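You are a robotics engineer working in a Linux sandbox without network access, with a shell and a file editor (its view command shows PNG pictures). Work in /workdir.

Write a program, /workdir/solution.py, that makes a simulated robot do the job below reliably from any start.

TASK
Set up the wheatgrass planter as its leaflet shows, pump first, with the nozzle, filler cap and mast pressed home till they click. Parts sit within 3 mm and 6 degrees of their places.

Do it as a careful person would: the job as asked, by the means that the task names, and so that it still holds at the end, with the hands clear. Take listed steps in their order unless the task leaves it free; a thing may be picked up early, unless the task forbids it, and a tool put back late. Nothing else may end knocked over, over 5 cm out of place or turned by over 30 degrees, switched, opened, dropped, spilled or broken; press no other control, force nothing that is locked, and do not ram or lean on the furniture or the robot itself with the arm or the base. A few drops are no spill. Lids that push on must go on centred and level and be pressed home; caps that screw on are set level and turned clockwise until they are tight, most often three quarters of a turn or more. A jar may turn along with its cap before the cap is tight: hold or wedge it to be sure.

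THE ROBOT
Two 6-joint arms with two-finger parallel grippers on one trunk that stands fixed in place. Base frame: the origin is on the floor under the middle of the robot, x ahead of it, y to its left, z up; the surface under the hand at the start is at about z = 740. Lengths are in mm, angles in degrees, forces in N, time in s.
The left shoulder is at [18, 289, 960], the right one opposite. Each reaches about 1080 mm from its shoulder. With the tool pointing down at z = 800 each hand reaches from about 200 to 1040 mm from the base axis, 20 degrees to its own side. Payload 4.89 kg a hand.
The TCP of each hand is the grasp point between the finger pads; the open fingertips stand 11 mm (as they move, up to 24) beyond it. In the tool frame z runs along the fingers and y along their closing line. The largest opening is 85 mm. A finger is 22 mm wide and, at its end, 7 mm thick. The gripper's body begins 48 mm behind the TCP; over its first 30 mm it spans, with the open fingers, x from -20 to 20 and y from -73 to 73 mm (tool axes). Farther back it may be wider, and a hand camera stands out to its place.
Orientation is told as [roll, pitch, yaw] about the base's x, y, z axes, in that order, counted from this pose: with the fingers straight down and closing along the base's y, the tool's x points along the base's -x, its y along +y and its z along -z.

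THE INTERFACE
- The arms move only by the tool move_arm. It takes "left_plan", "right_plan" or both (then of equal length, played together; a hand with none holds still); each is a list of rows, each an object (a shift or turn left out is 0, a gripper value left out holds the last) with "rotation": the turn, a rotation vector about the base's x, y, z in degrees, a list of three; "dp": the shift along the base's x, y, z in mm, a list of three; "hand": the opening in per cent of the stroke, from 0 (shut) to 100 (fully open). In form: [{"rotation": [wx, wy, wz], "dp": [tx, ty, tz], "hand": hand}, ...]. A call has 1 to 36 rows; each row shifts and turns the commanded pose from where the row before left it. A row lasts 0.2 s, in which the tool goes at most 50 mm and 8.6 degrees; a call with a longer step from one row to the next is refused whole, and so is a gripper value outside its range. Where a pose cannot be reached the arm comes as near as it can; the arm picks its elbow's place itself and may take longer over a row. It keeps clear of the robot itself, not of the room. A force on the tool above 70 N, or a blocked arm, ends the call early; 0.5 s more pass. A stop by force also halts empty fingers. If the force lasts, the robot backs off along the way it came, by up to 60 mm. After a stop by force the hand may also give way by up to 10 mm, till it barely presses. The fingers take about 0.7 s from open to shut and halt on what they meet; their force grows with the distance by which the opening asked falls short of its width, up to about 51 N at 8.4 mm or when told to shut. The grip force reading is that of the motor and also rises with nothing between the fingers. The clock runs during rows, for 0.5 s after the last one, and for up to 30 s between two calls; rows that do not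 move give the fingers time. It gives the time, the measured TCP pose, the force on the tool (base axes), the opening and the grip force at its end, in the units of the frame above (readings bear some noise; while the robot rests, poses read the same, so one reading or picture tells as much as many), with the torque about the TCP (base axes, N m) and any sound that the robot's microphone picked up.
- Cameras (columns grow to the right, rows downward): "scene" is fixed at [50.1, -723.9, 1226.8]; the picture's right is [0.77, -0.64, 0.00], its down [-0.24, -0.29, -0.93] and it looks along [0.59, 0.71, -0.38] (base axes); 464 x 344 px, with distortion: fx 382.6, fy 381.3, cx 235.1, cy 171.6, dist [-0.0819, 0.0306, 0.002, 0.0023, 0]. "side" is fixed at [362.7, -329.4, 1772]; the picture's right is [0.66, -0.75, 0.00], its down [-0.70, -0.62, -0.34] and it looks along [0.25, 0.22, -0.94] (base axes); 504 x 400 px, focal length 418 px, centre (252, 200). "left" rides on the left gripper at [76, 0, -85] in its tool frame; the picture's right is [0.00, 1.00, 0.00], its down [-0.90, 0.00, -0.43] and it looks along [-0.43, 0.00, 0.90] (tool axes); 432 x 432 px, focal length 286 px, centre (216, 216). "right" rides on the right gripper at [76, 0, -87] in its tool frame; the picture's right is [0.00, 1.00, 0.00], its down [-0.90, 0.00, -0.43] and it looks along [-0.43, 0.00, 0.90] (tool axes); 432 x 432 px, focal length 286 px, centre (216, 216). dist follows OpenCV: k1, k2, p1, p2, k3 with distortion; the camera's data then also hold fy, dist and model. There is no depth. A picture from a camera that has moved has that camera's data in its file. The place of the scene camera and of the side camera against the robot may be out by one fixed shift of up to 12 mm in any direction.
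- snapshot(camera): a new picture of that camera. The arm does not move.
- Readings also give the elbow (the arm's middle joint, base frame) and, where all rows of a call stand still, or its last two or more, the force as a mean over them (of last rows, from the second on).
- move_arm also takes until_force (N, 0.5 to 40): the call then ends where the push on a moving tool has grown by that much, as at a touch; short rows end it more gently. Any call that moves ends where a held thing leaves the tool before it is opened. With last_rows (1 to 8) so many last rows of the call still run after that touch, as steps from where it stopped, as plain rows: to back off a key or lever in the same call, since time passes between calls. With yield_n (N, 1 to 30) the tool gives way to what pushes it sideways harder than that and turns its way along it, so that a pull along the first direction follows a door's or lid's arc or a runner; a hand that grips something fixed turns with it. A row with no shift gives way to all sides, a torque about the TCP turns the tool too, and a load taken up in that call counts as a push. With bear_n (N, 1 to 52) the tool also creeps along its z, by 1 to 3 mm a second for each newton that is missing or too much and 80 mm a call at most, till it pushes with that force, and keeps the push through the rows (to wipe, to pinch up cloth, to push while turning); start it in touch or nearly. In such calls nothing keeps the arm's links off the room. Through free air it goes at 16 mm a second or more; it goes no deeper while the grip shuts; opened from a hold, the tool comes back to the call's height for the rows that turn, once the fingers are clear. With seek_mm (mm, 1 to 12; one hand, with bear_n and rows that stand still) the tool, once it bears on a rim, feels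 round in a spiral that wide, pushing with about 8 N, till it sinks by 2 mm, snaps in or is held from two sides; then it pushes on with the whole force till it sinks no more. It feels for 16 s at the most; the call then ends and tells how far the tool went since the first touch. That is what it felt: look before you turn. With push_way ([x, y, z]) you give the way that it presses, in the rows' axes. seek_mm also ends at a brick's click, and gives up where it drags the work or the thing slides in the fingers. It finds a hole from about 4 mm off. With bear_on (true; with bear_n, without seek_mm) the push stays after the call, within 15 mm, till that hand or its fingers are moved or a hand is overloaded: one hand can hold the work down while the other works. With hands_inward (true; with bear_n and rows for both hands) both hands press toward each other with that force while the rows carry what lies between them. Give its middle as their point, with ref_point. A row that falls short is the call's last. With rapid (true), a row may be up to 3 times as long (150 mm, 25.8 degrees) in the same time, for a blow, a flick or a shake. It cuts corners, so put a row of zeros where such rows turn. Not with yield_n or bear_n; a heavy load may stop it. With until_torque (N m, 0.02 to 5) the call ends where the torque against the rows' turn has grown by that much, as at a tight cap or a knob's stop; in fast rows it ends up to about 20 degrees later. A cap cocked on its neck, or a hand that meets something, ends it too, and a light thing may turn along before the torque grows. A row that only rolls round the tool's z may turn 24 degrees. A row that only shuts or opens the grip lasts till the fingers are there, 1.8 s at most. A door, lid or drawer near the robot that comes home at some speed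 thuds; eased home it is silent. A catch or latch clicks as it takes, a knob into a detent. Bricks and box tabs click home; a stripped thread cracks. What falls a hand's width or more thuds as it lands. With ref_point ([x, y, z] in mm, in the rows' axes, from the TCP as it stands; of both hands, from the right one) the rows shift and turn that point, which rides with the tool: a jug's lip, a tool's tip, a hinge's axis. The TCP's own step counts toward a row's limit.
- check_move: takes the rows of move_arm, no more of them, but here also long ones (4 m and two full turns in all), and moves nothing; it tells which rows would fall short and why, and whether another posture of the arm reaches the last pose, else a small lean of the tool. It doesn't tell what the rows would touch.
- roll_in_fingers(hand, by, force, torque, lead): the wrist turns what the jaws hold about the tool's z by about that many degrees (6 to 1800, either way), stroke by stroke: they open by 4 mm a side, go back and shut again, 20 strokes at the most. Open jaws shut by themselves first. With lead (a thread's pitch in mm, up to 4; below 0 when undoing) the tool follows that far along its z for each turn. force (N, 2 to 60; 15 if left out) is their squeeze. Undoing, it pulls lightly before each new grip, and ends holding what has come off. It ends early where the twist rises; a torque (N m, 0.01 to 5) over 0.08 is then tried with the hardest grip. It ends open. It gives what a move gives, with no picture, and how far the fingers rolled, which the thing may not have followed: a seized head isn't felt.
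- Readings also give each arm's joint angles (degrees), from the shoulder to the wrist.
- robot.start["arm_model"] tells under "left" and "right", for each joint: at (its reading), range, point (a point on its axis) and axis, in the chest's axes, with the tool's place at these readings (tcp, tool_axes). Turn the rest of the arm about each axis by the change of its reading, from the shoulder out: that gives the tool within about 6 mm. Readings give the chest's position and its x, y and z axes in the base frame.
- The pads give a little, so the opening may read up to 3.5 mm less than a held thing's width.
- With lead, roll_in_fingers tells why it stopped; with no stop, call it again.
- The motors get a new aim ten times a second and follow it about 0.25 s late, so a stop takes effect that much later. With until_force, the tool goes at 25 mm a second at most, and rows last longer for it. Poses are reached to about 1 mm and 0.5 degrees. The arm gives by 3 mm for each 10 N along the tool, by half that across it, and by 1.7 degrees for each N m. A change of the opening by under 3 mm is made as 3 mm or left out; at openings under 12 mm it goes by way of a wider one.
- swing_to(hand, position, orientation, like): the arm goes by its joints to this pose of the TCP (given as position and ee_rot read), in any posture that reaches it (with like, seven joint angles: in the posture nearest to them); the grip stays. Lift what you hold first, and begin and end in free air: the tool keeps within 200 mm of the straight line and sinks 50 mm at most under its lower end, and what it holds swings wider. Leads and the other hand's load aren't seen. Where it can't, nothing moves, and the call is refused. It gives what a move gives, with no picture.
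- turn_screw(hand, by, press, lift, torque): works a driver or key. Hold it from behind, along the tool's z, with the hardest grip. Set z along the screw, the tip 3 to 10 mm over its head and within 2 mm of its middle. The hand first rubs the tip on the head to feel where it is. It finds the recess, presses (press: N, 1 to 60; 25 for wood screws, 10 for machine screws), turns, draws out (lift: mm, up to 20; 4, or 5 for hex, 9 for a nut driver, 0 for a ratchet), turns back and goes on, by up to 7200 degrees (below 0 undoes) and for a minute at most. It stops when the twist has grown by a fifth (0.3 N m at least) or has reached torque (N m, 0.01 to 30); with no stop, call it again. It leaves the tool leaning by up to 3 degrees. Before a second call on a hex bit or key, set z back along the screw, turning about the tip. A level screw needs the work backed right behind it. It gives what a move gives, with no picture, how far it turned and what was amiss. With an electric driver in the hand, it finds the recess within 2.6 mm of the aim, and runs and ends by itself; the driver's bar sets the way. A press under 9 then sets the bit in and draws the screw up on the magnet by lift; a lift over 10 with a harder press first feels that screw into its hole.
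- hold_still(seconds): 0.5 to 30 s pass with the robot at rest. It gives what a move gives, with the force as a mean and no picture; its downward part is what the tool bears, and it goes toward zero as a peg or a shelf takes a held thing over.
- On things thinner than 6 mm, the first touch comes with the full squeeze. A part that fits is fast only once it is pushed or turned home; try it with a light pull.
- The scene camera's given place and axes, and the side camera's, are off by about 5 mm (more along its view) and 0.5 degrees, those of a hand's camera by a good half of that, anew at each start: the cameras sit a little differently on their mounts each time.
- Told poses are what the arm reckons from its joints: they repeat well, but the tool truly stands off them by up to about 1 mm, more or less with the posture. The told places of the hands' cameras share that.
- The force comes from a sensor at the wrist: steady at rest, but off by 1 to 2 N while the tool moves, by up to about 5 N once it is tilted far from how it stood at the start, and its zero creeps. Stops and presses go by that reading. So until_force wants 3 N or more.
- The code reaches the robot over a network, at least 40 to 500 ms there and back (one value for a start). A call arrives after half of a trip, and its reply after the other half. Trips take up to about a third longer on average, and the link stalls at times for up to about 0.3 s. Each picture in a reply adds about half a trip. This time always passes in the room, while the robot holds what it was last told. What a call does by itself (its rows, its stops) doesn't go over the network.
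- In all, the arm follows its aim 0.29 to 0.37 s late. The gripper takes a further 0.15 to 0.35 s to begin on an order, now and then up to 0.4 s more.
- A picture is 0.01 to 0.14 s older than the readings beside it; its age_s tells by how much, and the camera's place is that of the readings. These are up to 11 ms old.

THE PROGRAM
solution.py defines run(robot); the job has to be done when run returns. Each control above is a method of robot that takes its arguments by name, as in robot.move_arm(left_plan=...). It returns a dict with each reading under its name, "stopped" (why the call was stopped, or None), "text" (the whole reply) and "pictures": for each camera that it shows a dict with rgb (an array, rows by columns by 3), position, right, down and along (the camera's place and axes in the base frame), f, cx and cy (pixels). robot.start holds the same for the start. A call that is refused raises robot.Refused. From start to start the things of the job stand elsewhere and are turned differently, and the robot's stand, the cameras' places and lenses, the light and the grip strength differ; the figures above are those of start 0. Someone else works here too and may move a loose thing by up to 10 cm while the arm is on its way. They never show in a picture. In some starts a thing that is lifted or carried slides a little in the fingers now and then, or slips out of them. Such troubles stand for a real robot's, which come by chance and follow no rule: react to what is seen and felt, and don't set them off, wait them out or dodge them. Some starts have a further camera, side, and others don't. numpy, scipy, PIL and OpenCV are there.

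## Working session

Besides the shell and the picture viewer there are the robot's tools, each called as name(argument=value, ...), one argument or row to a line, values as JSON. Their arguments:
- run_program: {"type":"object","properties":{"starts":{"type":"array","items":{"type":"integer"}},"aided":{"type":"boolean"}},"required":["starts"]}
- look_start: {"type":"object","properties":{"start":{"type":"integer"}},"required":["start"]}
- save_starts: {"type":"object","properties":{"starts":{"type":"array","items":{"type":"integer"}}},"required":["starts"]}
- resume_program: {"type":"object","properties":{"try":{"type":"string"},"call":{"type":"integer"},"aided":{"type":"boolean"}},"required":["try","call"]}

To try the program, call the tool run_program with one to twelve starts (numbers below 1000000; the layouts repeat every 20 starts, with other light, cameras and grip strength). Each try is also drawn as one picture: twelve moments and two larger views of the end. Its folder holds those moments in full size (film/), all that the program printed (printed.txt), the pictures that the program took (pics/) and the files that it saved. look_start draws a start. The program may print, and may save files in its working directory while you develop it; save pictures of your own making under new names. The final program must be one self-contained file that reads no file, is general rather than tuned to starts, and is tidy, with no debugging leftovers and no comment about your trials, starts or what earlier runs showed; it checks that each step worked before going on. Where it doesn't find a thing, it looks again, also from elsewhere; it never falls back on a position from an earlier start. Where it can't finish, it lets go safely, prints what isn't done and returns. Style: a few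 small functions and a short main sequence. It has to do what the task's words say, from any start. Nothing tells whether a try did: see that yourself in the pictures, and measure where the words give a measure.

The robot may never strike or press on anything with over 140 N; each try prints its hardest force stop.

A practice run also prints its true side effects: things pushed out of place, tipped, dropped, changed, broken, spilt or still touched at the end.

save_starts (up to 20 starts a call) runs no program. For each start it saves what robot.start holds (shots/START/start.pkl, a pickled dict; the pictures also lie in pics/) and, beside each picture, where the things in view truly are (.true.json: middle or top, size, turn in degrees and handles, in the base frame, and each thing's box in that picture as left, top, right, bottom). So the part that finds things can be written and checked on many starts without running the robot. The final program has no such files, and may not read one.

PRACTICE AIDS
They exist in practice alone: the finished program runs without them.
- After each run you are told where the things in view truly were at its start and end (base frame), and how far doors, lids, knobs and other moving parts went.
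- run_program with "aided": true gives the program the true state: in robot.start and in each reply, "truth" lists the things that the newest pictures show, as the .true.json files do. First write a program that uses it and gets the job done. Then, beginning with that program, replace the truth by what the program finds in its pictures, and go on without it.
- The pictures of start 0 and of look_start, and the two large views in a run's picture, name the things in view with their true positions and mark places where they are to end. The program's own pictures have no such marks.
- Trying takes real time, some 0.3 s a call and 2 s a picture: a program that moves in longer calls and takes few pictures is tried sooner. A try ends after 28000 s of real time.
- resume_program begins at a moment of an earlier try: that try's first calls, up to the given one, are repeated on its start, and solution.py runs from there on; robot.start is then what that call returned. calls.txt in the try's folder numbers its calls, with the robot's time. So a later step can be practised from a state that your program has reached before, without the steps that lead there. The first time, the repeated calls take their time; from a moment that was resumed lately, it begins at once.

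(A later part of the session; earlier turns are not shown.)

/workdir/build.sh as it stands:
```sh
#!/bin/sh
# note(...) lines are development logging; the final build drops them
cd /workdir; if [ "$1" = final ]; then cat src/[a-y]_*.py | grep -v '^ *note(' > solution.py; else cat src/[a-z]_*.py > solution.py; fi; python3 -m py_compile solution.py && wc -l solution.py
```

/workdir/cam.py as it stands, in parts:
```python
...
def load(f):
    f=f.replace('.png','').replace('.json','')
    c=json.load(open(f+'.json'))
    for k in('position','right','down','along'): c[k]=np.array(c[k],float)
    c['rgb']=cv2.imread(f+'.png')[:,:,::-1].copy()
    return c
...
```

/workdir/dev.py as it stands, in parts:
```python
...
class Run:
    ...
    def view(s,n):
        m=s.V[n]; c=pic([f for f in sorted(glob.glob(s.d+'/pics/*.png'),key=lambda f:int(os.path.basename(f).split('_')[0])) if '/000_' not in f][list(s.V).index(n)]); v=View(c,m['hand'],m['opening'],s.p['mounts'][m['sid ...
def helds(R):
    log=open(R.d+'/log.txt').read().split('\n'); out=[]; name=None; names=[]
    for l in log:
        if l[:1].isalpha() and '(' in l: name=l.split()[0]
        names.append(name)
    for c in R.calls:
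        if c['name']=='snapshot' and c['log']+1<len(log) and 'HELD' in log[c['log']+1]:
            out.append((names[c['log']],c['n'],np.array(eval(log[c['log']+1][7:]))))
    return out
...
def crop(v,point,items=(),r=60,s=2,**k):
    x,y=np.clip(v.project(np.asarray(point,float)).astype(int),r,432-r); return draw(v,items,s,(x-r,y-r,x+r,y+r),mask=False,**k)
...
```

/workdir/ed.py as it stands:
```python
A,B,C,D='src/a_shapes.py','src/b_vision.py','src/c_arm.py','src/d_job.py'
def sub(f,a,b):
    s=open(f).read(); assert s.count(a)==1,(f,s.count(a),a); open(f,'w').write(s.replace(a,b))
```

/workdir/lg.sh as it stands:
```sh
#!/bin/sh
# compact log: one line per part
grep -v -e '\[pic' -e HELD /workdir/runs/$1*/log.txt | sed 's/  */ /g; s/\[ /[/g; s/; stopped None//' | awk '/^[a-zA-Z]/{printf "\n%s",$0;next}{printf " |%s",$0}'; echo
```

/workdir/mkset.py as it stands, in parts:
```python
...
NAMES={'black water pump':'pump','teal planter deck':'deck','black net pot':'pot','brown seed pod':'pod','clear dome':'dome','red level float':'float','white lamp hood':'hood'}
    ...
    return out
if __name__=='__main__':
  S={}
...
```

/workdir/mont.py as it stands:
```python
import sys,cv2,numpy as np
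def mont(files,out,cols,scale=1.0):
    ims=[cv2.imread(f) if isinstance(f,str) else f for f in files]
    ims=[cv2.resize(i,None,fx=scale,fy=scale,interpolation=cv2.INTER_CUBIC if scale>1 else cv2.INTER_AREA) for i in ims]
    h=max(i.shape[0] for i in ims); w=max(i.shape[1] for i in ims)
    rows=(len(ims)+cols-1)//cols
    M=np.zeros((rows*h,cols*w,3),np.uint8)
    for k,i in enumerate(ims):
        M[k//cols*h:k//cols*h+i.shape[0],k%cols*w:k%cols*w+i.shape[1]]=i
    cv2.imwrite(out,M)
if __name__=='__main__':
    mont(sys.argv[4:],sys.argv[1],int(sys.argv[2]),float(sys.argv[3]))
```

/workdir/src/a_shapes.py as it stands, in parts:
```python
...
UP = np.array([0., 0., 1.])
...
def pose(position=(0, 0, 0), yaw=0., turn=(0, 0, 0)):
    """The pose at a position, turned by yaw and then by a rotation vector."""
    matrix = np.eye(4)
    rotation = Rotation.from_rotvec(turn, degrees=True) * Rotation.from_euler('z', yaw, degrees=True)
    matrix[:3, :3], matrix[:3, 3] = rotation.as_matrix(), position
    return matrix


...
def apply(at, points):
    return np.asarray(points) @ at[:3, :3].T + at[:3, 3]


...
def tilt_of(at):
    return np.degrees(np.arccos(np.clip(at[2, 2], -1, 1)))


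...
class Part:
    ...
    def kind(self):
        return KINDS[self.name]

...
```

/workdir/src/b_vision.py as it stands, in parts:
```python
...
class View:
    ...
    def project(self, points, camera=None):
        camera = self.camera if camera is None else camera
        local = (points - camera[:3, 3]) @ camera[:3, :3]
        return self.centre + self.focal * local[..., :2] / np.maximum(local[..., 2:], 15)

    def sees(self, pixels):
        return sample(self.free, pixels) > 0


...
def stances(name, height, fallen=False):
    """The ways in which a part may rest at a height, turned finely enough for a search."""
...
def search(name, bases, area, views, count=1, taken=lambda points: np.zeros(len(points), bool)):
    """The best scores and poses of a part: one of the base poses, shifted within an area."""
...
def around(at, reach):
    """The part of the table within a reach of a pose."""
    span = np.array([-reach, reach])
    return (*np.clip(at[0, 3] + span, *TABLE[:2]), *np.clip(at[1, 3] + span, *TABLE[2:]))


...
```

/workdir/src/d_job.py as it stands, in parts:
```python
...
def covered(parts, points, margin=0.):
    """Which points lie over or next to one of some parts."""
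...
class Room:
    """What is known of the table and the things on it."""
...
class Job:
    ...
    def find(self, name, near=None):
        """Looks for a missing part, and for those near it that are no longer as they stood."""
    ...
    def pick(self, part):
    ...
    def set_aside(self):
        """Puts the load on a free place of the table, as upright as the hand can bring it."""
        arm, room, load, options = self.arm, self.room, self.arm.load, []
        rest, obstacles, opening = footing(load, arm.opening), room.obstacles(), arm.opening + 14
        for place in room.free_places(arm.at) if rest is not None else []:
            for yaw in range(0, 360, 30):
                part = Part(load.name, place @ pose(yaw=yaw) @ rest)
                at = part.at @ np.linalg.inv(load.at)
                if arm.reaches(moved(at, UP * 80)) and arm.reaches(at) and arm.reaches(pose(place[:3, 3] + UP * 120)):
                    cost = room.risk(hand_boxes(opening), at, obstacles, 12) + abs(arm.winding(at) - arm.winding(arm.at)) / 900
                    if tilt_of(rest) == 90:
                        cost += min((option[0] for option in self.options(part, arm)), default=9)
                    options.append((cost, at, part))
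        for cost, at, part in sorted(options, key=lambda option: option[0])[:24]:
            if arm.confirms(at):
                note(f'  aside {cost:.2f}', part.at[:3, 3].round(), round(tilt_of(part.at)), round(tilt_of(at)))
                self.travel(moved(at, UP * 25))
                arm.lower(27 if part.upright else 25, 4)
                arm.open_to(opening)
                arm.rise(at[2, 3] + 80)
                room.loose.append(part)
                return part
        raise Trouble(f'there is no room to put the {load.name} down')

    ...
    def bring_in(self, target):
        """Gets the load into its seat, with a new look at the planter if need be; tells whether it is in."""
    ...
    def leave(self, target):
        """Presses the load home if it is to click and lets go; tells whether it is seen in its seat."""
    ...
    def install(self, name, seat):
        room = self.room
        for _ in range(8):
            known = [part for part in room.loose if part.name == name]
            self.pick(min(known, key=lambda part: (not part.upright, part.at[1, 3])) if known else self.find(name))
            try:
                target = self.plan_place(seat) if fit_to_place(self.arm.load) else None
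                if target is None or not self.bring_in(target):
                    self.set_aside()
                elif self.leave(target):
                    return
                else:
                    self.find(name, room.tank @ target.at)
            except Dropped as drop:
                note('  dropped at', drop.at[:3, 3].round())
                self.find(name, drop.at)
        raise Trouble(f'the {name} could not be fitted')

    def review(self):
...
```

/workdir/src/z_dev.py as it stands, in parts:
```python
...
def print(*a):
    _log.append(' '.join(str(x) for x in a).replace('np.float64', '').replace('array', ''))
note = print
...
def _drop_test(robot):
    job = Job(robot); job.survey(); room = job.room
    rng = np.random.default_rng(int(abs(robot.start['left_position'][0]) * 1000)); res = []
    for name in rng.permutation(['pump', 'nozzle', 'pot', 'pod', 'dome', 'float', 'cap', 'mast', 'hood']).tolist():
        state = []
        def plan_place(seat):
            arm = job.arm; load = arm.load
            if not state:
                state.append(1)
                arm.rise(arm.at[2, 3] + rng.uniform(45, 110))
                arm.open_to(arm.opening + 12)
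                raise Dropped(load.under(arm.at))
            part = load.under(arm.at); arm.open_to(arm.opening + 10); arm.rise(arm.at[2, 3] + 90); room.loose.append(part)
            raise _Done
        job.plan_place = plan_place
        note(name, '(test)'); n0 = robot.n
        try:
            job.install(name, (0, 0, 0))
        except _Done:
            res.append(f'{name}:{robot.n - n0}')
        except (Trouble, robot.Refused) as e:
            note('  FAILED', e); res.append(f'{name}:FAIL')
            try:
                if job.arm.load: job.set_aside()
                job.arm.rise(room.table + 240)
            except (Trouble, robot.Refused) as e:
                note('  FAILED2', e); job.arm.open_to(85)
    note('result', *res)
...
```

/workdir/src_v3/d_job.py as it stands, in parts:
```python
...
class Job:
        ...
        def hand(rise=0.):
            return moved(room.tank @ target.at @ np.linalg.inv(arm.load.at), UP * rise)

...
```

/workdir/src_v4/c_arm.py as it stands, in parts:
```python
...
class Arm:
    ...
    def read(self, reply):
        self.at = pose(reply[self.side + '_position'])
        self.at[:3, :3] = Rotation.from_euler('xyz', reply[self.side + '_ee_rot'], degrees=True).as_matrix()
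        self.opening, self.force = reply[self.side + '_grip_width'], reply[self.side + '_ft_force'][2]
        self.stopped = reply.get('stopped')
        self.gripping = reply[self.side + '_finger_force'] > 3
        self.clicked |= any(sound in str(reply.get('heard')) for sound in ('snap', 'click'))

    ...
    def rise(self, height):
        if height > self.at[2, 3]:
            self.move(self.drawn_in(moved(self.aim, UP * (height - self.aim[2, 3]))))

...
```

View /workdir/v/a.png

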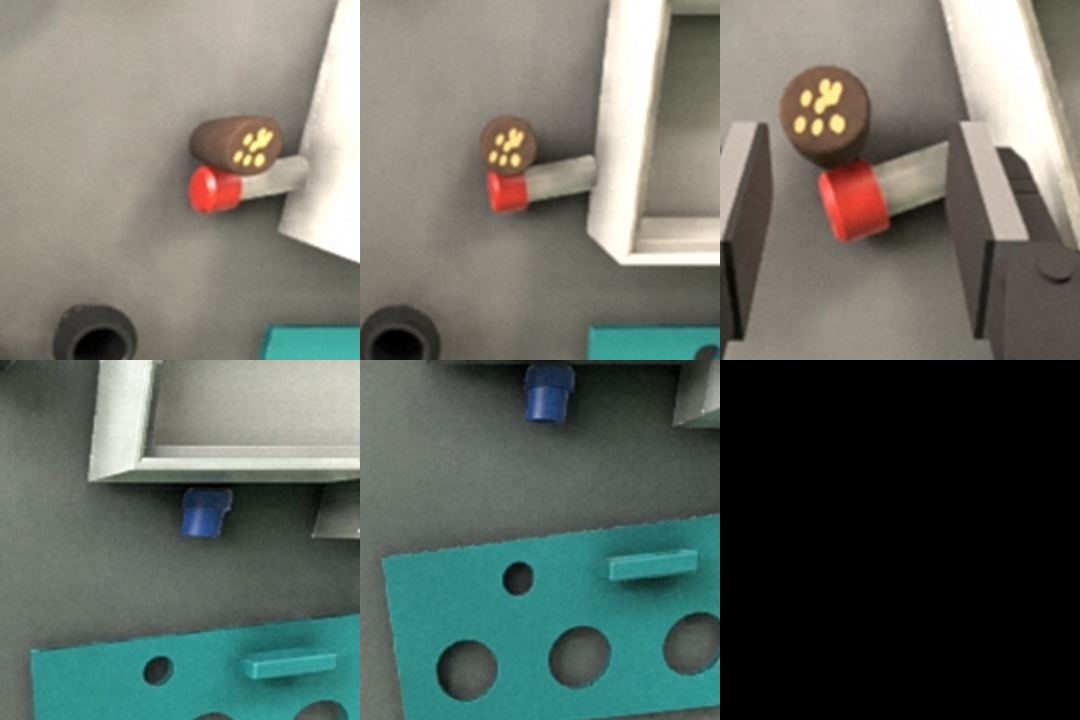

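```bash
cd /workdir && python3 - <<'E'
from ed import *
sub(D,"""        \"\"\"Puts the load on a free place of the table, as upright as the hand can bring it.\"\"\"""","""        \"\"\"Puts the load on a free place of the table, as upright as the hand can bring it; gives its pose.\"\"\"""")
sub(D,"""                arm.rise(at[2, 3] + 80)
                room.loose.append(part)
                return part
""","""                arm.rise(at[2, 3] + 80)
                return part.at
""")
sub(D,"""                if target is None or not self.bring_in(target):
                    self.set_aside()
                elif self.leave(target):
                    return
                else:
                    self.find(name, room.tank @ target.at)
            except Dropped as drop:
                note('  dropped at', drop.at[:3, 3].round())
                self.find(name, drop.at)
""","""                if target is None or not self.bring_in(target):
                    last = self.set_aside()
                elif self.leave(target):
                    return
                else:
                    last = room.tank @ target.at
            except Dropped as drop:
                note('  dropped at', drop.at[:3, 3].round())
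                last = drop.at
            self.find(name, last)
""")
Z='src/z_dev.py'
sub(Z,"rng.uniform(45, 110)","rng.uniform(25, 90)")
sub(Z,"""        job.plan_place = plan_place
""","""        job.plan_place = plan_place
        job.pick = lambda part: Job.pick(job, [p for p in room.loose if p.name == name][-1] if state else part)
""")
sub(Z,"'float', 'cap', 'mast', 'hood']","'float', 'cap', 'pot', 'pod', 'dome']")
E
./build.sh
```

```text
1403 solution.py
```

run_program(
  starts=[30,37,38,39],
  aided=true,
)

```text
start 30: the program ran to its end; ended at 494 s after 203 calls; force stops 0; side effects: none; picture: runs/020_start30/film.png
truly, at the start (base frame, mm): black water pump middle [639.0, -109.0, 759.0], turned -38.0 degrees; teal planter deck middle [790.0, 150.0, 755.0], turned -90.0 degrees; black net pot middle [407.0, 106.0, 761.0], turned -52.0 degrees; brown seed pod middle [482.0, 152.0, 764.0], turned -164.0 degrees; clear dome middle [817.0, 329.0, 757.0], turned -165.0 degrees; black net pot middle [502.0, 35.0, 761.0], turned -163.0 degrees; brown seed pod middle [766.0, -32.0, 764.0], turned -83.0 degrees; clear dome middle [572.0, 397.0, 757.0], turned -174.0 degrees; black net pot middle [433.0, -152.0, 761.0], turned -100.0 degrees; brown seed pod middle [704.0, -26.0, 764.0], turned 65.0 degrees; clear dome middle [564.0, 328.0, 757.0], turned -88.0 degrees; black net pot middle [733.0, -167.0, 761.0], turned -118.0 degrees; brown seed pod middle [552.0, -136.0, 764.0], turned -80.0 degrees; clear dome middle [454.0, 370.0, 757.0], turned -18.0 degrees; red level float middle [648.0, -54.0, 767.0], turned -146.0 degrees; white lamp hood middle [870.0, 436.0, 750.0], turned -176.0 degrees
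truly, at the end (base frame, mm): black water pump middle [643.0, -110.0, 759.0], turned -42.0 degrees; teal planter deck middle [790.0, 150.0, 755.0], turned -90.0 degrees; black net pot middle [407.0, 106.0, 761.0], turned -52.0 degrees; brown seed pod middle [482.0, 152.0, 764.0], turned -164.0 degrees; clear dome middle [817.0, 329.0, 757.0], turned -165.0 degrees; black net pot middle [502.0, 35.0, 761.0], turned -163.0 degrees; brown seed pod middle [766.0, -32.0, 764.0], turned -83.0 degrees; clear dome middle [572.0, 397.0, 757.0], turned -174.0 degrees; black net pot middle [433.0, -152.0, 761.0], turned -100.0 degrees; brown seed pod middle [704.0, -26.0, 764.0], turned 65.0 degrees; clear dome middle [564.0, 328.0, 757.0], turned -88.0 degrees; black net pot middle [733.0, -167.0, 761.0], turned -118.0 degrees; brown seed pod middle [552.0, -135.0, 764.0], turned -85.0 degrees; clear dome middle [454.0, 370.0, 757.0], turned -18.0 degrees; red level float middle [650.0, -55.0, 767.0], turned -148.0 degrees; white lamp hood middle [870.0, 436.0, 750.0], turned -176.0 degrees
  FAILED2 the right arm did not get where it was sent
result pump:20 dome:FAIL pod:20 float:20 cap:FAIL dome:FAIL pot:FAIL nozzle:FAIL pot:FAIL pod:FAIL | calls 203 real 567 s

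start 37: the program ran to its end; ended at 939 s after 408 calls; force stops 0; side effects: none; picture: runs/020_start37/film.png
truly, at the start (base frame, mm): black water pump middle [722.0, -172.0, 759.0], turned 73.0 degrees; teal planter deck middle [734.0, 66.0, 755.0], turned -92.0 degrees; black net pot middle [431.0, 215.0, 761.0], turned -2.0 degrees; brown seed pod middle [696.0, -226.0, 764.0], turned 101.0 degrees; clear dome middle [486.0, 293.0, 757.0], turned -89.0 degrees; black net pot middle [559.0, -299.0, 761.0], turned 173.0 degrees; brown seed pod middle [455.0, -188.0, 764.0], turned -8.0 degrees; clear dome middle [440.0, 61.0, 757.0], turned -104.0 degrees; black net pot middle [720.0, -320.0, 761.0], turned 157.0 degrees; brown seed pod middle [781.0, -158.0, 764.0], turned -71.0 degrees; clear dome middle [571.0, 297.0, 757.0], turned -113.0 degrees; black net pot middle [440.0, -97.0, 761.0], turned 14.0 degrees; brown seed pod middle [443.0, -30.0, 764.0], turned 82.0 degrees; clear dome middle [336.0, 339.0, 757.0], turned 162.0 degrees; red level float middle [381.0, -335.0, 767.0], turned -165.0 degrees; white lamp hood middle [763.0, 344.0, 750.0], turned -180.0 degrees
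truly, at the end (base frame, mm): black water pump middle [712.0, -178.0, 759.0], turned 82.0 degrees; teal planter deck middle [734.0, 66.0, 755.0], turned -92.0 degrees; black net pot middle [431.0, 215.0, 761.0], turned -2.0 degrees; brown seed pod middle [359.0, -39.0, 764.0], turned -110.0 degrees; clear dome middle [486.0, 293.0, 757.0], turned -89.0 degrees; black net pot middle [551.0, -298.0, 761.0], turned 171.0 degrees; brown seed pod middle [455.0, -188.0, 764.0], turned -8.0 degrees; clear dome middle [433.0, 43.0, 757.0], turned -117.0 degrees; black net pot middle [717.0, -353.0, 759.0], turned 170.0 degrees; brown seed pod middle [781.0, -158.0, 764.0], turned -71.0 degrees; clear dome middle [571.0, 297.0, 757.0], turned -113.0 degrees; black net pot middle [440.0, -97.0, 761.0], turned 14.0 degrees; brown seed pod middle [443.0, -30.0, 764.0], turned 82.0 degrees; clear dome middle [336.0, 339.0, 757.0], turned 162.0 degrees; red level float middle [360.0, -309.0, 767.0], turned -166.0 degrees; white lamp hood middle [763.0, 344.0, 750.0], turned -180.0 degrees
  pod close [((0.99), ([-0.1, -0.2]), 0)]
result float:35 pot:FAIL dome:19 dome:18 pod:40 pump:18 cap:20 nozzle:50 pot:29 pod:51 | calls 408 real 975 s

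start 38: the program ran to its end; ended at 957 s after 412 calls; force stops 0; side effects: none; picture: runs/020_start38/film.png
truly, at the start (base frame, mm): black water pump middle [715.0, -305.0, 759.0], turned 160.0 degrees; teal planter deck middle [747.0, -20.0, 755.0], turned -87.0 degrees; black net pot middle [458.0, 26.0, 761.0], turned -71.0 degrees; brown seed pod middle [796.0, -258.0, 764.0], turned 23.0 degrees; clear dome middle [386.0, 35.0, 757.0], turned 106.0 degrees; black net pot middle [400.0, -189.0, 761.0], turned 113.0 degrees; brown seed pod middle [656.0, -333.0, 764.0], turned -144.0 degrees; clear dome middle [480.0, 189.0, 757.0], turned -54.0 degrees; black net pot middle [432.0, -275.0, 761.0], turned -158.0 degrees; brown seed pod middle [757.0, -194.0, 764.0], turned -156.0 degrees; clear dome middle [387.0, 249.0, 757.0], turned -96.0 degrees; black net pot middle [539.0, -183.0, 761.0], turned -93.0 degrees; brown seed pod middle [815.0, -324.0, 764.0], turned -41.0 degrees; clear dome middle [511.0, 315.0, 757.0], turned 100.0 degrees; red level float middle [653.0, -220.0, 767.0], turned 119.0 degrees; white lamp hood middle [776.0, 288.0, 750.0], turned -179.0 degrees
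truly, at the end (base frame, mm): black water pump middle [359.0, -329.0, 759.0], turned 120.0 degrees; teal planter deck middle [747.0, -20.0, 755.0], turned -87.0 degrees; black net pot middle [458.0, 26.0, 761.0], turned -71.0 degrees; brown seed pod middle [796.0, -258.0, 764.0], turned 23.0 degrees; clear dome middle [385.0, 32.0, 757.0], turned 103.0 degrees; black net pot middle [400.0, -190.0, 761.0], turned 113.0 degrees; brown seed pod middle [691.0, -337.0, 752.0], turned -99.0 degrees; clear dome middle [480.0, 189.0, 757.0], turned -54.0 degrees; black net pot middle [411.0, -420.0, 759.0], turned 157.0 degrees; brown seed pod middle [757.0, -194.0, 764.0], turned -156.0 degrees; clear dome middle [387.0, 249.0, 757.0], turned -96.0 degrees; black net pot middle [539.0, -183.0, 761.0], turned -93.0 degrees; brown seed pod middle [815.0, -324.0, 764.0], turned -41.0 degrees; clear dome middle [511.0, 315.0, 757.0], turned 100.0 degrees; red level float middle [361.0, -89.0, 767.0], turned 165.0 degrees; white lamp hood middle [776.0, 288.0, 750.0], turned -179.0 degrees
  dome close [((0.85), ([-0.4,  0.6]), 0)]
result pod:20 dome:18 float:48 pot:FAIL pod:FAIL nozzle:41 cap:20 pump:31 pot:20 dome:18 | calls 412 real 965 s

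start 39: the program ran to its end; ended at 836 s after 386 calls; force stops 0; side effects: none; picture: runs/020_start39/film.png
truly, at the start (base frame, mm): black water pump middle [881.0, -206.0, 759.0], turned 36.0 degrees; teal planter deck middle [727.0, 50.0, 755.0], turned -89.0 degrees; black net pot middle [566.0, -146.0, 761.0], turned -98.0 degrees; brown seed pod middle [693.0, -269.0, 764.0], turned 23.0 degrees; clear dome middle [457.0, 172.0, 757.0], turned 179.0 degrees; black net pot middle [506.0, -246.0, 761.0], turned -57.0 degrees; brown seed pod middle [650.0, -155.0, 764.0], turned -94.0 degrees; clear dome middle [521.0, 307.0, 757.0], turned 172.0 degrees; black net pot middle [412.0, -67.0, 761.0], turned 117.0 degrees; brown seed pod middle [475.0, -112.0, 764.0], turned -102.0 degrees; clear dome middle [371.0, 259.0, 757.0], turned 136.0 degrees; black net pot middle [601.0, -229.0, 761.0], turned -131.0 degrees; brown seed pod middle [698.0, -162.0, 764.0], turned 150.0 degrees; clear dome middle [602.0, 363.0, 757.0], turned 50.0 degrees; red level float middle [765.0, -186.0, 767.0], turned 110.0 degrees; white lamp hood middle [755.0, 347.0, 750.0], turned -180.0 degrees
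truly, at the end (base frame, mm): black water pump middle [876.0, -298.0, 759.0], turned -41.0 degrees; teal planter deck middle [727.0, 50.0, 755.0], turned -89.0 degrees; black net pot middle [566.0, -146.0, 761.0], turned -98.0 degrees; brown seed pod middle [480.0, -252.0, 764.0], turned 47.0 degrees; clear dome middle [449.0, 180.0, 757.0], turned 178.0 degrees; black net pot middle [363.0, -319.0, 761.0], turned -48.0 degrees; brown seed pod middle [650.0, -155.0, 764.0], turned -94.0 degrees; clear dome middle [521.0, 307.0, 757.0], turned 172.0 degrees; black net pot middle [412.0, -67.0, 761.0], turned 117.0 degrees; brown seed pod middle [475.0, -112.0, 764.0], turned -102.0 degrees; clear dome middle [371.0, 259.0, 757.0], turned 136.0 degrees; black net pot middle [601.0, -229.0, 761.0], turned -131.0 degrees; brown seed pod middle [698.0, -162.0, 764.0], turned 150.0 degrees; clear dome middle [602.0, 363.0, 757.0], turned 50.0 degrees; red level float middle [391.0, -189.0, 767.0], turned 121.0 degrees; white lamp hood middle [755.0, 347.0, 750.0], turned -180.0 degrees
  dome close [((0.86), ([-0.2, -0.5]), 0)]
result cap:59 pot:37 float:48 pod:20 pod:50 pump:34 dome:20 pot:22 nozzle:34 dome:20 | calls 386 real 871 s
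```

```bash
cd /workdir && cat > dl.sh <<'E'
#!/bin/sh
# compact drop-test log; $2 = pattern
./lg.sh $1 | grep test | grep -E "${2:-.}" | sed 's/((/(/g; s/(\[/[/g; s/\])/]/g; s/| dropped at/| DROP/; s/\. / /g; s/\., /, /g; s/\.\]/]/g; s/0\.\([0-9]\)/.\1/g; s/[a-z]* close/cl/g; s/spot [a-z]*/spot/g' | cut -c1-${W:-1500}
E
chmod +x dl.sh; for s in 30 37 38; do echo "== $s"; ./dl.sh 020_start$s FAIL; done; echo; for s in 37 38 39; do ./dl.sh 020_start$s 'aside.*aside' | grep -v FAIL; done
```

```text
== 30
dome (test) | spot [(.41), [280, 301, 774], 180), (.26), [632, 119, 765], 90)] | spot [(.33), [656, -265, 774], 180), (.32), [650, 187, 765], 90)] | FAILED the dome is not to be seen
cap (test) | plan .45 lean 0 | cl [(.69), [-1, 0], 0)] | DROP [754 -232 792] | spot [(.94), [795, -193, 740], 0)] | plan .14 lean 0 | cl [(.82), [2 , 1.3], 180)] | plan 1.57 lean 35 | cl [(.89), [.6, -.3], 180)] | aside .03 [468 279 753] 90 55 | FAILED the right arm did not get where it was sent | FAILED2 the right arm did not get where it was sent
dome (test) | FAILED the right arm did not get where it was sent | FAILED2 the right arm did not get where it was sent
pot (test) | plan .07 lean 0 | blocked [468 280 956] | FAILED the right arm did not get where it was sent | FAILED2 the right arm did not get where it was sent
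nozzle (test) | plan .05 lean 0 | blocked [468 280 956] | FAILED the right arm did not get where it was sent | FAILED2 the right arm did not get where it was sent
pot (test) | plan .07 lean 0 | blocked [468 280 956] | FAILED the right arm did not get where it was sent | FAILED2 the right arm did not get where it was sent
pod (test) | plan .02 lean 0 | blocked [468 280 956] | FAILED the right arm did not get where it was sent | FAILED2 the right arm did not get where it was sent
== 37
pot (test) | plan .19 lean 0 | cl [(.47), [-.3, .7], 0)] | DROP [719 -319 767] | spot [(.27), [596, -299, 752], 72)] | spot [(.45), [716, -332, 752], 72), (.18), [602, -42, 756], 72)] | plan 1.50 lean 17 | cl [(.42), [0 , -.3], 72)] | spot [(.27), [597, -298, 752], 72)] | spot [(.21), [725, -158, 752], 72), (.15), [601, -82, 756], 72)] | spot [(.37), [570, -294, 752], 72), (.22), [603, -70, 756], 72)] | FAILED the pot is not to be seen
== 38
pot (test) | plan .01 lean 0 | cl [(.96), [-.7, .4], 0)] | DROP [431 -275 798] | spot [(.99), [458, -374, 739], 0)] | spot [(.4), [559, -189, 752], 72), (.22), [544, -149, 756], 72)] | spot [(.34), [389, -424, 752], 72), (.21), [542, -155, 756], 72)] | spot [(.3), [410, -415, 739], 0), (.22), [573, -110, 756], 72)] | FAILED the pot is not to be seen
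pod (test) | plan .10 lean 0 | cl [(.79), [1.1, .7], 0)] | DROP [657 -332 786] | spot [(.92), [667, -335, 749], 86)] | plan 4.20 lean 51 | cl [(.8), [-.6, .2], 86)] | grip failed [.3 .5 25.9] | spot [(.92), [667, -334, 749], 86)] | plan 4.21 lean 1 | cl [(.89), [-.2, .1], 86)] | grip failed [-.1 -.3 22.8] | spot [(.92), [667, -335, 749], 86)] | plan 4.42 lean 24 | cl [(.9), [.3, .3], 86)] | grip failed [.3 .4 17 ] | spot [(.94), [668, -335, 749], 86)] | plan 4.59 lean 26 | cl [(.9), [-.4, .2], 86)] | grip failed [.4 .4 22.1] | spot [(.95), [667, -335, 749], 86)] | plan 6.20 lean 51 | cl [(.78), [-.6, .2], 86)] | grip failed [-.8 .3 18.8] | spot [(.93), [667, -334, 749], 86)] | plan 6.20 lean 51 | cl [(.82), [-.6, 0 ], 86)] | grip failed [1.1 -.7 19.3] | spot [(.95), [668, -334, 749], 86)] | plan 6.20 lean 51 | cl [(.82), [-.7, 0 ], 86)] | grip failed [-.5 .5 19.1] | spot [(.94), [668, -335, 749], 86)] | plan 6.21 lean 51 | cl [(.82), [-.7, .3], 86)] | grip failed [1.3 -.5 19.1] | spot [(.94), [667, -335, 749], 86)] | FAILED the pod could not be taken

nozzle (test) | plan .04 lean 0 | cl [(1.0), [-.1, .7], 0)] | DROP [598 -176 780] | spot [(.95), [599, -171, 749], 84), (.07), [523, -91, 753], 84)] | plan 1.15 lean 1 | cl [(.95), [.2, -.2], 84)] | aside .03 [353 128 750] 90 5 | spot [(.95), [350, 129, 749], 84)] | plan .76 lean 39 | cl [(.87), [1.3, -.7], 84)] | aside .04 [360 140 740] 0 45 | spot [(.99), [361, 140, 740], 0)] | plan .00 lean 0 | cl [(.97), [.1, -.2], 0)]
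pod (test) | plan .05 lean 0 | cl [(.91), [-1.1, .4], 0)] | DROP [719 -279 811] | spot [(.87), [708, -279, 749], 86)] | plan 1.22 lean 4 | cl [(.83), [.2, 0 ], 86)] | aside .03 [384 -190 752] 90 0 | spot [(.89), [385, -188, 749], 86), (.15), [520, -77, 744], 0)] | plan .60 lean 31 | cl [(.87), [.3, .1], 86)] | aside .19 [360 -40 740] 0 55 | spot [(.99), [358, -38, 740], 0)] | plan .00 lean 0 | cl [(.99), [-.1, -.2], 0)]
float (test) | plan .01 lean 0 | cl [(1.0), [-.7, .4], 0)] | DROP [652 -220 803] | spot [(.82), [651, -228, 747], 85)] | plan 1.19 lean 5 | cl [(.81), [.4, -.1], 85)] | aside .02 [360 -44 751] 90 0 | spot [(.78), [361, -43, 747], 85)] | plan .65 lean 30 | cl [(.76), [-.4, .5], 85)] | aside .08 [360 -90 739] 0 55 | spot [(.98), [361, -89, 739], 0)] | plan .00 lean 0 | cl [(.97), [-.3, -.1], 0)]
cap (test) | plan .55 lean 0 | cl [(.72), [-1.6, 1.8], 0)] | DROP [696 -341 792] | spot [(.95), [745, -285, 740], 0)] | plan .15 lean 0 | cl [(.84), [1.7, 2.5], 180)] | plan 1.47 lean 45 | cl [(.89), [.6, -.7], 180)] | aside .04 [347 87 753] 90 45 | spot [(.64), [347, 83, 753], 90)] | plan .69 lean 45 | cl [(.55), [-.6, 1.8], 90)] | aside .07 [360 79 740] 0 45 | spot [(.89), [358, 77, 740], 0)] | plan .00 lean 0 | cl [(.87), [-.8, -.2], 0)]
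float (test) | plan .00 lean 0 | cl [(1.0), [-.8, .1], 0)] | DROP [763 -188 792] | spot [(.77), [765, -200, 748], 85)] | plan 1.52 lean 10 | cl [(.64), [-.1, .5], 85)] | aside .04 [390 -145 751] 90 5 | spot [(.76), [392, -144, 748], 85)] | plan .65 lean 30 | cl [(.72), [-.5, .4], 85)] | aside .16 [390 -191 740] 0 55 | spot [(.95), [389, -191, 740], 0)] | plan .00 lean 0 | cl [(.95), [-.3, -.1], 0)]
pod (test) | plan .05 lean 0 | cl [(.96), [-.9, -.8], 0)] | DROP [689 -271 779] | spot [(.87), [696, -264, 749], 86)] | plan 1.19 lean 4 | cl [(.88), [.2, -.2], 86)] | aside .07 [708 -302 752] 90 0 | spot [(.91), [708, -302, 749], 86)] | plan .70 lean 31 | cl [(.82), [-.5, -0 ], 86)] | aside .29 [480 -251 740] 0 55 | spot [(.99), [478, -253, 740], 0)] | plan .02 lean 0 | cl [(.97), [-.1, .1], 0)]
```

```bash
cd /workdir && export OMP_NUM_THREADS=1 OPENBLAS_NUM_THREADS=1 && cat > t4.py <<'E'
from dev import *
from mkset import NAMES
def fallen_pose(t):
    return t
ims=[]
for r,nm,pt in (('020_start37','black net pot',(717,-353,759)),('020_start38','black net pot',(411,-420,759)),('020_start38','brown seed pod',(691,-337,752))):
    R=Run(r); k=0
    for n in R.V:
        T=[t for t in R.calls[n-1].get('truth') or [] if t['name']==nm and t['tilt']>30 and np.hypot(t['centre'][0]-pt[0],t['centre'][1]-pt[1])<60]
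        if T and k<4:
            v=R.view(n)
            if v.sees(v.project(np.array([T[0]['centre']]))).all():
                print(r,n,T[0]['centre'],T[0]['tilt'],T[0]['yaw'],v.hand[:3,3].round()); ims.append(crop(v,T[0]['centre'],[],r=80,s=2)); k+=1
mont(ims,'v/a.png',4,1)
R=Run('020_start30')
for c in R.calls:
    if c.get('stopped') and 'until_force' not in c['kw'] and c['n']<195: print(c['n'],c['kw'],c['dp'],c['stopped'][:400],c.get('right_position'),c.get('right_ee_rot'),c.get('right_joint angles'))
E
python3 t4.py
```

```text
020_start37 87 [717.0, -353.0, 759.0] 72 170.0 [ 729. -380.  981.]
020_start37 89 [717.0, -353.0, 759.0] 72 170.0 [ 728. -259.  981.]
020_start37 94 [717.0, -353.0, 759.0] 72 170.0 [ 340. -270. 1030.]
020_start37 96 [717.0, -353.0, 759.0] 72 170.0 [ 540. -271. 1030.]
020_start38 138 [411.0, -420.0, 759.0] 72 157.0 [ 440. -336.  980.]
020_start38 140 [411.0, -420.0, 759.0] 72 157.0 [ 440. -216.  980.]
020_start38 145 [411.0, -420.0, 759.0] 72 157.0 [ 339. -270. 1030.]
020_start38 147 [411.0, -420.0, 759.0] 72 157.0 [ 540. -270. 1030.]
020_start38 193 [691.0, -337.0, 752.0] 84 -99.0 [ 667. -392.  980.]
020_start38 195 [691.0, -337.0, 752.0] 84 -99.0 [ 668. -272.  980.]
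020_start38 199 [691.0, -337.0, 752.0] 84 -99.0 [ 710. -338.  802.]
020_start38 204 [691.0, -337.0, 752.0] 84 -99.0 [ 677. -394.  979.]
```

View /workdir/v/a.png

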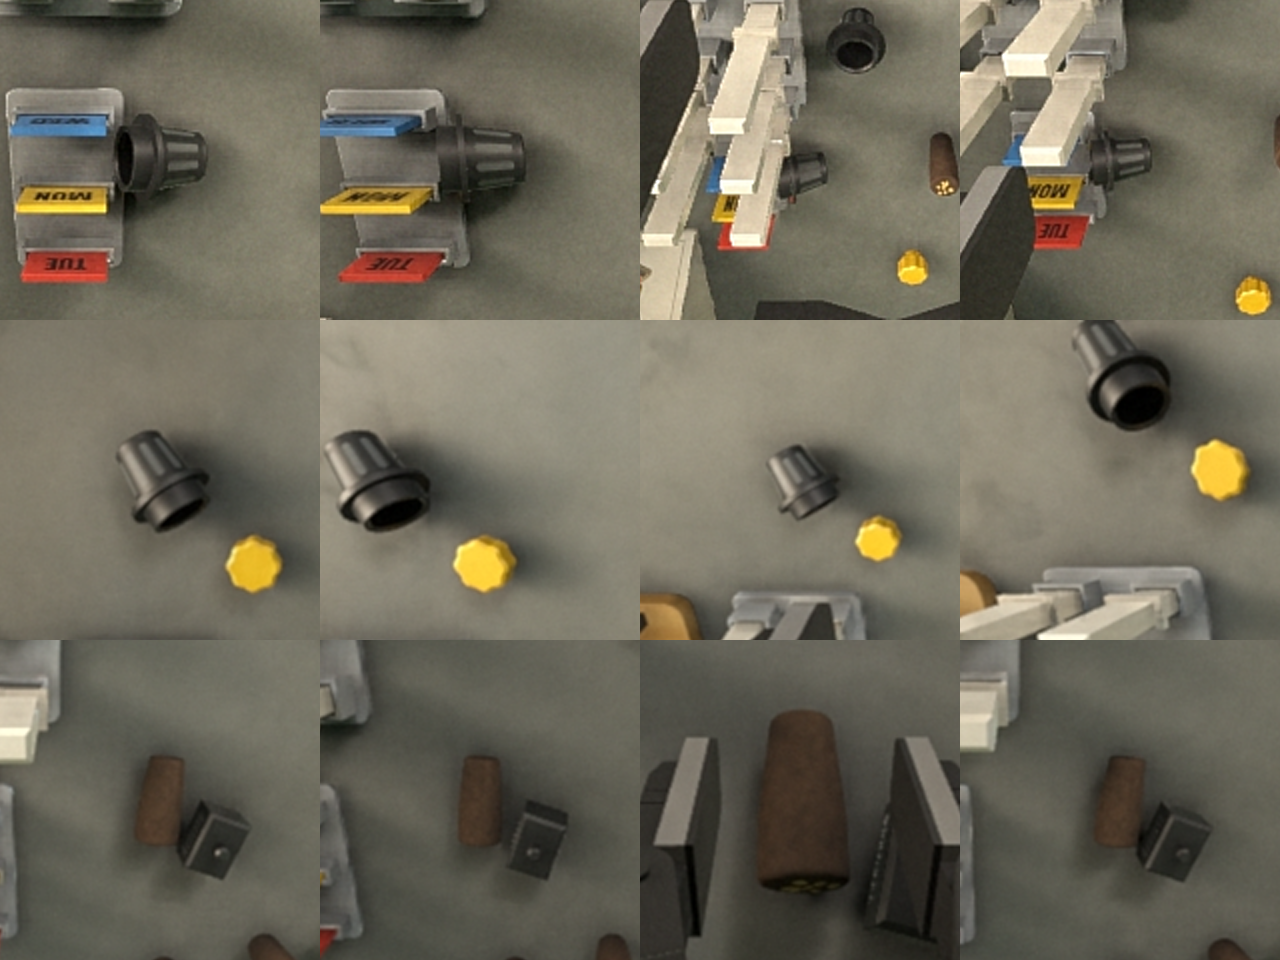

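```bash
cd /workdir && export OMP_NUM_THREADS=1 OPENBLAS_NUM_THREADS=1 && cat > t5.py <<'E'
from dev import *
R=Run('020_start30')
for c in R.calls[166:190]:
    print(c['n'],c['name'],c['kw'],c['dp'],str(c.get('stopped'))[:200],c.get('right_position'),c.get('right_ee_rot'),c.get('right_joint angles'))
E
python3 t5.py | cut -c1-420; python3 - <<'E'
import pickle
d=pickle.load(open('/workdir/shots/100/start.pkl','rb')); print(d['arm_model']['right']['range'])
E
cat > ef.py <<'E'
"""fallen parts: best search result in the look_around pair after each drop, against truth"""
from dev import *
from mkset import NAMES
from multiprocessing import Pool
NAMES={**NAMES,'blue spray nozzle':'nozzle','yellow filler cap':'cap'}
def cases():
    out=[]
    for d in sorted(glob.glob('runs/019*')+glob.glob('runs/020*')+glob.glob('runs/018_start32')+glob.glob('runs/017_start27')+glob.glob('runs/02[1-9]_*')):
        r=os.path.basename(d); R=Run(r); log=open(d+'/log.txt').read().split('\n'); ns=list(R.V); name=None
        for i,l in enumerate(log):
            if l[:1].isalpha() and '(' in l: name=l.split()[0]
            if 'dropped at' in l or (' aside' in l and r>'020'):
                pics=[int(x.split()[1]) for x in log[i:i+6] if '[pic' in x][:2]
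                if len(pics)<2: continue
                at=np.array([float(x) for x in l[l.index('[')+1:l.index(']')].split()])
                T=[t for n in pics for t in R.calls[n-1].get('truth') or [] if NAMES.get(t['name'])==name]
                known=[p for n,p in R.view(pics[0]).parts if n==name]
                T=[t for t in T if all(np.hypot(*(p[:2,3]-t['centre'][:2]))>8 for p in known)]
                out.append((r,name,pics,at,T[-1] if T else None))
    return out
def one(c):
    r,name,pics,at,t=c; R=Run(r); views=[R.view(n) for n in pics]; room=Room(); room.table=R.p['table']
    parts=[Part(n,p) for n,p in views[0].parts]; t0=time.time()
    hits=search(name,stances(name,room.table,True),around(pose(at),160),views,3,lambda p:covered(parts,p,-4))
    def err(h): 
        P=Part(name,h); return np.linalg.norm(apply(h,UP*P.kind.height/2)[:2]-t['centre'][:2]) if t else -1
    return '%s %-6s true %s | '%(r[:3]+r[9:],name,t and t['tilt'])+' '.join('%.2f@%d(%.0f)'%(v,tilt_of(h),err(h)) for v,h in hits)+' %.0fs'%(time.time()-t0)
if __name__=='__main__':
    C=sorted([c for c in cases() if (len(sys.argv)<2 or c[1] in sys.argv[1:]) and c[1] not in ('hood','mast')],key=lambda c:c[1])
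    with Pool(2) as p:
        for l in p.imap(one,C): print(l)
E
python3 ef.py pot pump dome
```

```text
167 move_arm {'right_plan': 1} [[0.59, -0.34, 0.0]] None [807.9, -195.3, 799.7] [0.2, -34.8, 159.9] [2.8, 74.7, 0.0, 18.2, 60.2, 77.3, -160.8]
168 move_arm {'right_plan': 9, 'until_force': 5} [[0.0, 0.0, -34.12]] None [808.5, -195.3, 765.6] [0.2, -34.8, 159.9] [2.9, 76.1, 0.0, 20.4, 63.8, 77.3, -160.8]
169 move_arm {'right_plan': 1} [[0, 0, 0]] None [808.6, -195.2, 766.2] [0.1, -34.8, 159.9] [2.8, 76.0, 0.0, 20.4, 63.8, 77.2, -160.9]
170 check_move {'right_plan': 8} [[-430.77, 476.9, -2.02]] None None None None
171 check_move {'right_plan': 8} [[-340.77, 476.9, -2.02]] None None None None
172 move_arm {'right_plan': 33} [[-340.77, 476.9, 22.98]] None [467.4, 281.3, 788.4] [0.2, 55.4, 140.3] [64.0, 70.0, 0.0, 42.0, 92.6, 143.0, -66.4]
173 move_arm {'right_plan': 7, 'until_force': 4} [[0.0, 0.0, -25.0]] stopped in row 7 (right hand): the force on the tool changed by as much as was asked; the commanded pose now lies on the row's line, as far along as the tool got [467.7, 281.1, 765.6] [0.2, 55.4, 140.3] [64.0, 71.7, 0.0, 41.8, 94.2, 143.0, -66.4]
174 move_arm {'right_plan': 1} [[0, 0, 0]] None [467.8, 281.1, 765.6] [0.2, 55.4, 140.3] [64.0, 71.7, 0.0, 41.8, 94.2, 143.0, -66.4]
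175 move_arm {'right_plan': 3} [[0.0, 0.0, 80.43]] None [467.9, 280.9, 845.9] [0.3, 55.3, 140.3] [64.0, 66.0, 0.0, 41.3, 88.0, 142.9, -66.5]
176 move_arm {'right_plan': 36} [[9.61, -55.18, 134.82]] None [467.6, 281.2, 955.6] [0.2, 55.4, 140.2] [64.0, 61.3, 0.0, 34.3, 76.2, 143.0, -66.4]
177 move_arm {'right_plan': 1} [[0.0, 0.0, 24.74]] None [467.6, 281.2, 955.6] [0.2, 55.4, 140.2] [64.0, 61.3, 0.0, 34.3, 76.2, 143.0, -66.4]
178 move_arm {'right_plan': 1, 'until_force': 8} [[0.0, 0.0, 24.71]] None [467.7, 281.2, 955.6] [0.2, 55.4, 140.2] [64.0, 61.3, 0.0, 34.3, 76.2, 143.0, -66.4]
179 move_arm {'right_plan': 1} [[0, 0, 0]] None [467.6, 281.2, 955.6] [0.2, 55.4, 140.2] [64.0, 61.3, 0.0, 34.3, 76.2, 143.0, -66.4]
180 move_arm {'right_plan': 3} [[0.0, 0.0, 74.71]] None [467.6, 281.2, 955.6] [0.2, 55.4, 140.2] [64.0, 61.3, 0.0, 34.3, 76.2, 143.0, -66.4]
181 move_arm {'right_plan': 1} [[0.0, 0.0, 24.74]] None [467.7, 281.2, 955.6] [0.2, 55.4, 140.2] [64.0, 61.3, 0.0, 34.3, 76.2, 143.0, -66.4]
182 move_arm {'right_plan': 1, 'until_force': 8} [[-0.1, 0.0, 24.71]] None [467.6, 281.2, 955.6] [0.2, 55.4, 140.2] [64.0, 61.3, 0.0, 34.3, 76.2, 143.0, -66.4]
183 move_arm {'right_plan': 1} [[0, 0, 0]] None [467.6, 281.2, 955.6] [0.2, 55.4, 140.2] [64.0, 61.3, 0.0, 34.3, 76.2, 143.0, -66.4]
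184 move_arm {'right_plan': 36} [[165.21, -279.8, 0.0]] None [468.1, 279.9, 955.6] [-0.7, 55.4, 139.0] [63.9, 61.1, 0.0, 34.6, 76.3, 142.9, -65.7]
185 move_arm {'right_plan': 3} [[0.0, 0.0, 60.96]] None [468.1, 279.9, 955.6] [-0.7, 55.4, 139.0] [63.9, 61.1, 0.0, 34.6, 76.3, 142.9, -65.7]
186 move_arm {'right_plan': 1} [[0.0, 0.0, 25.01]] None [468.1, 279.9, 955.6] [-0.7, 55.4, 139.0] [63.9, 61.1, 0.0, 34.6, 76.3, 142.9, -65.7]
187 move_arm {'right_plan': 1, 'until_force': 8} [[0.0, 0.0, 25.01]] None [468.1, 279.9, 955.6] [-0.7, 55.4, 139.0] [63.9, 61.1, 0.0, 34.6, 76.3, 142.9, -65.7]
188 move_arm {'right_plan': 1} [[0, 0, 0]] None [468.1, 279.9, 955.6] [-0.7, 55.4, 139.0] [63.9, 61.1, 0.0, 34.6, 76.3, 142.9, -65.7]
189 move_arm {'right_plan': 36} [[200.71, -254.34, 0.0]] None [468.1, 279.9, 955.6] [-0.7, 55.4, 139.0] [63.9, 61.1, 0.0, 34.6, 76.3, 142.9, -65.7]
190 move_arm {'right_plan': 3} [[0.0, 0.0, 60.96]] None [468.1, 279.9, 955.6] [-0.7, 55.4, 139.0] [63.9, 61.1, 0.0, 34.6, 76.3, 142.9, -65.7]
[[-170.0, 170.0], [-95.0, 112.0], [0.0, 0.0], [2.0, 164.0], [-66.0, 273.0], [-170.0, 170.0], [-175.0, 175.0]]
01920 dome   true 0 | 0.89@0(1) 0.20@0(141) 0.15@180(211) 1s
01931 dome   true 180 | 0.85@180(1) 0.21@0(193) 0.13@180(94) 1s
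01935 dome   true 180 | 0.87@180(1) 0.22@0(183) 0.21@180(241) 1s
01936 dome   true 180 | 0.71@180(0) 0.24@0(275) 0.18@0(304) 1s
02037 dome   true 0 | 0.94@0(0) 0.27@0(206) 0.13@180(138) 1s
02037 dome   true 0 | 0.94@0(0) 0.24@0(216) 1s
02038 dome   true 0 | 0.84@0(0) 0.19@0(102) 0.10@0(21) 1s
02038 dome   true 0 | 0.88@0(1) 0.20@0(106) 0.09@0(33) 1s
02039 dome   true 0 | 0.86@0(2) 0.19@180(109) 0.16@0(138) 1s
02039 dome   true 0 | 0.89@0(1) 0.19@180(142) 0.14@0(126) 1s
01727 pot    true 72 | 0.46@72(4) 0.34@0(7) 0.19@72(9) 0s
01727 pot    true 72 | 0.68@72(1) 0.36@72(3) 0.32@0(4) 1s
01920 pot    true 73 | 0.49@72(1) 0.45@72(1) 0.44@72(168) 1s
01931 pot    true 72 | 0.59@72(1) 0.25@180(185) 0.24@72(13) 1s
01935 pot    true 72 | 0.72@72(2) 0.37@72(5) 0.37@72(4) 1s
01936 pot    true 72 | 0.78@72(2) 0.35@72(3) 0.35@0(4) 1s
02037 pot    true 72 | 0.30@72(125) 0.24@0(181) 0.18@180(14) 1s
02037 pot    true 72 | 1.00@0(176) 0.27@72(174) 0.24@72(171) 1s
02038 pot    true 72 | 0.40@72(291) 0.25@72(4) 0.15@180(285) 1s
02038 pot    true 72 | 1.00@0(230) 0.27@72(233) 0.15@0(109) 1s
02039 pot    true 72 | 0.45@72(3) 0.34@72(2) 0.30@0(14) 1s
02039 pot    true 0 | 0.99@0(3) 0.27@72(5) 0.26@72(2) 0s
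02039 pot    true 0 | 0.98@0(2) 0.28@72(4) 0.19@72(7) 0s
01832 pump   true 143 | 0.77@140(1) 0.48@0(217) 1s
01920 pump   true 0 | 0.80@0(1) 0.38@0(182) 0.27@140(160) 2s
01931 pump   true 0 | 0.82@0(1) 0.42@140(95) 0.39@89(85) 3s
01935 pump   true 0 | 0.79@0(2) 0.46@0(137) 0.43@89(127) 2s
01936 pump   true 0 | 0.82@0(1) 0.41@140(150) 0.35@0(165) 2s
02030 pump   true 0 | 0.65@0(1) 0.34@140(165) 0.24@89(155) 3s
02037 pump   true 0 | 0.87@0(2) 0.29@0(183) 2s
02038 pump   true 0 | 0.66@0(1) 0.40@0(157) 0.36@89(157) 3s
02038 pump   true 0 | 0.92@0(1) 0.36@0(95) 2s
02039 pump   true 0 | 0.83@0(2) 0.28@140(156) 4s
02039 pump   true 0 | 0.70@0(2) 0.37@0(136) 3s
```

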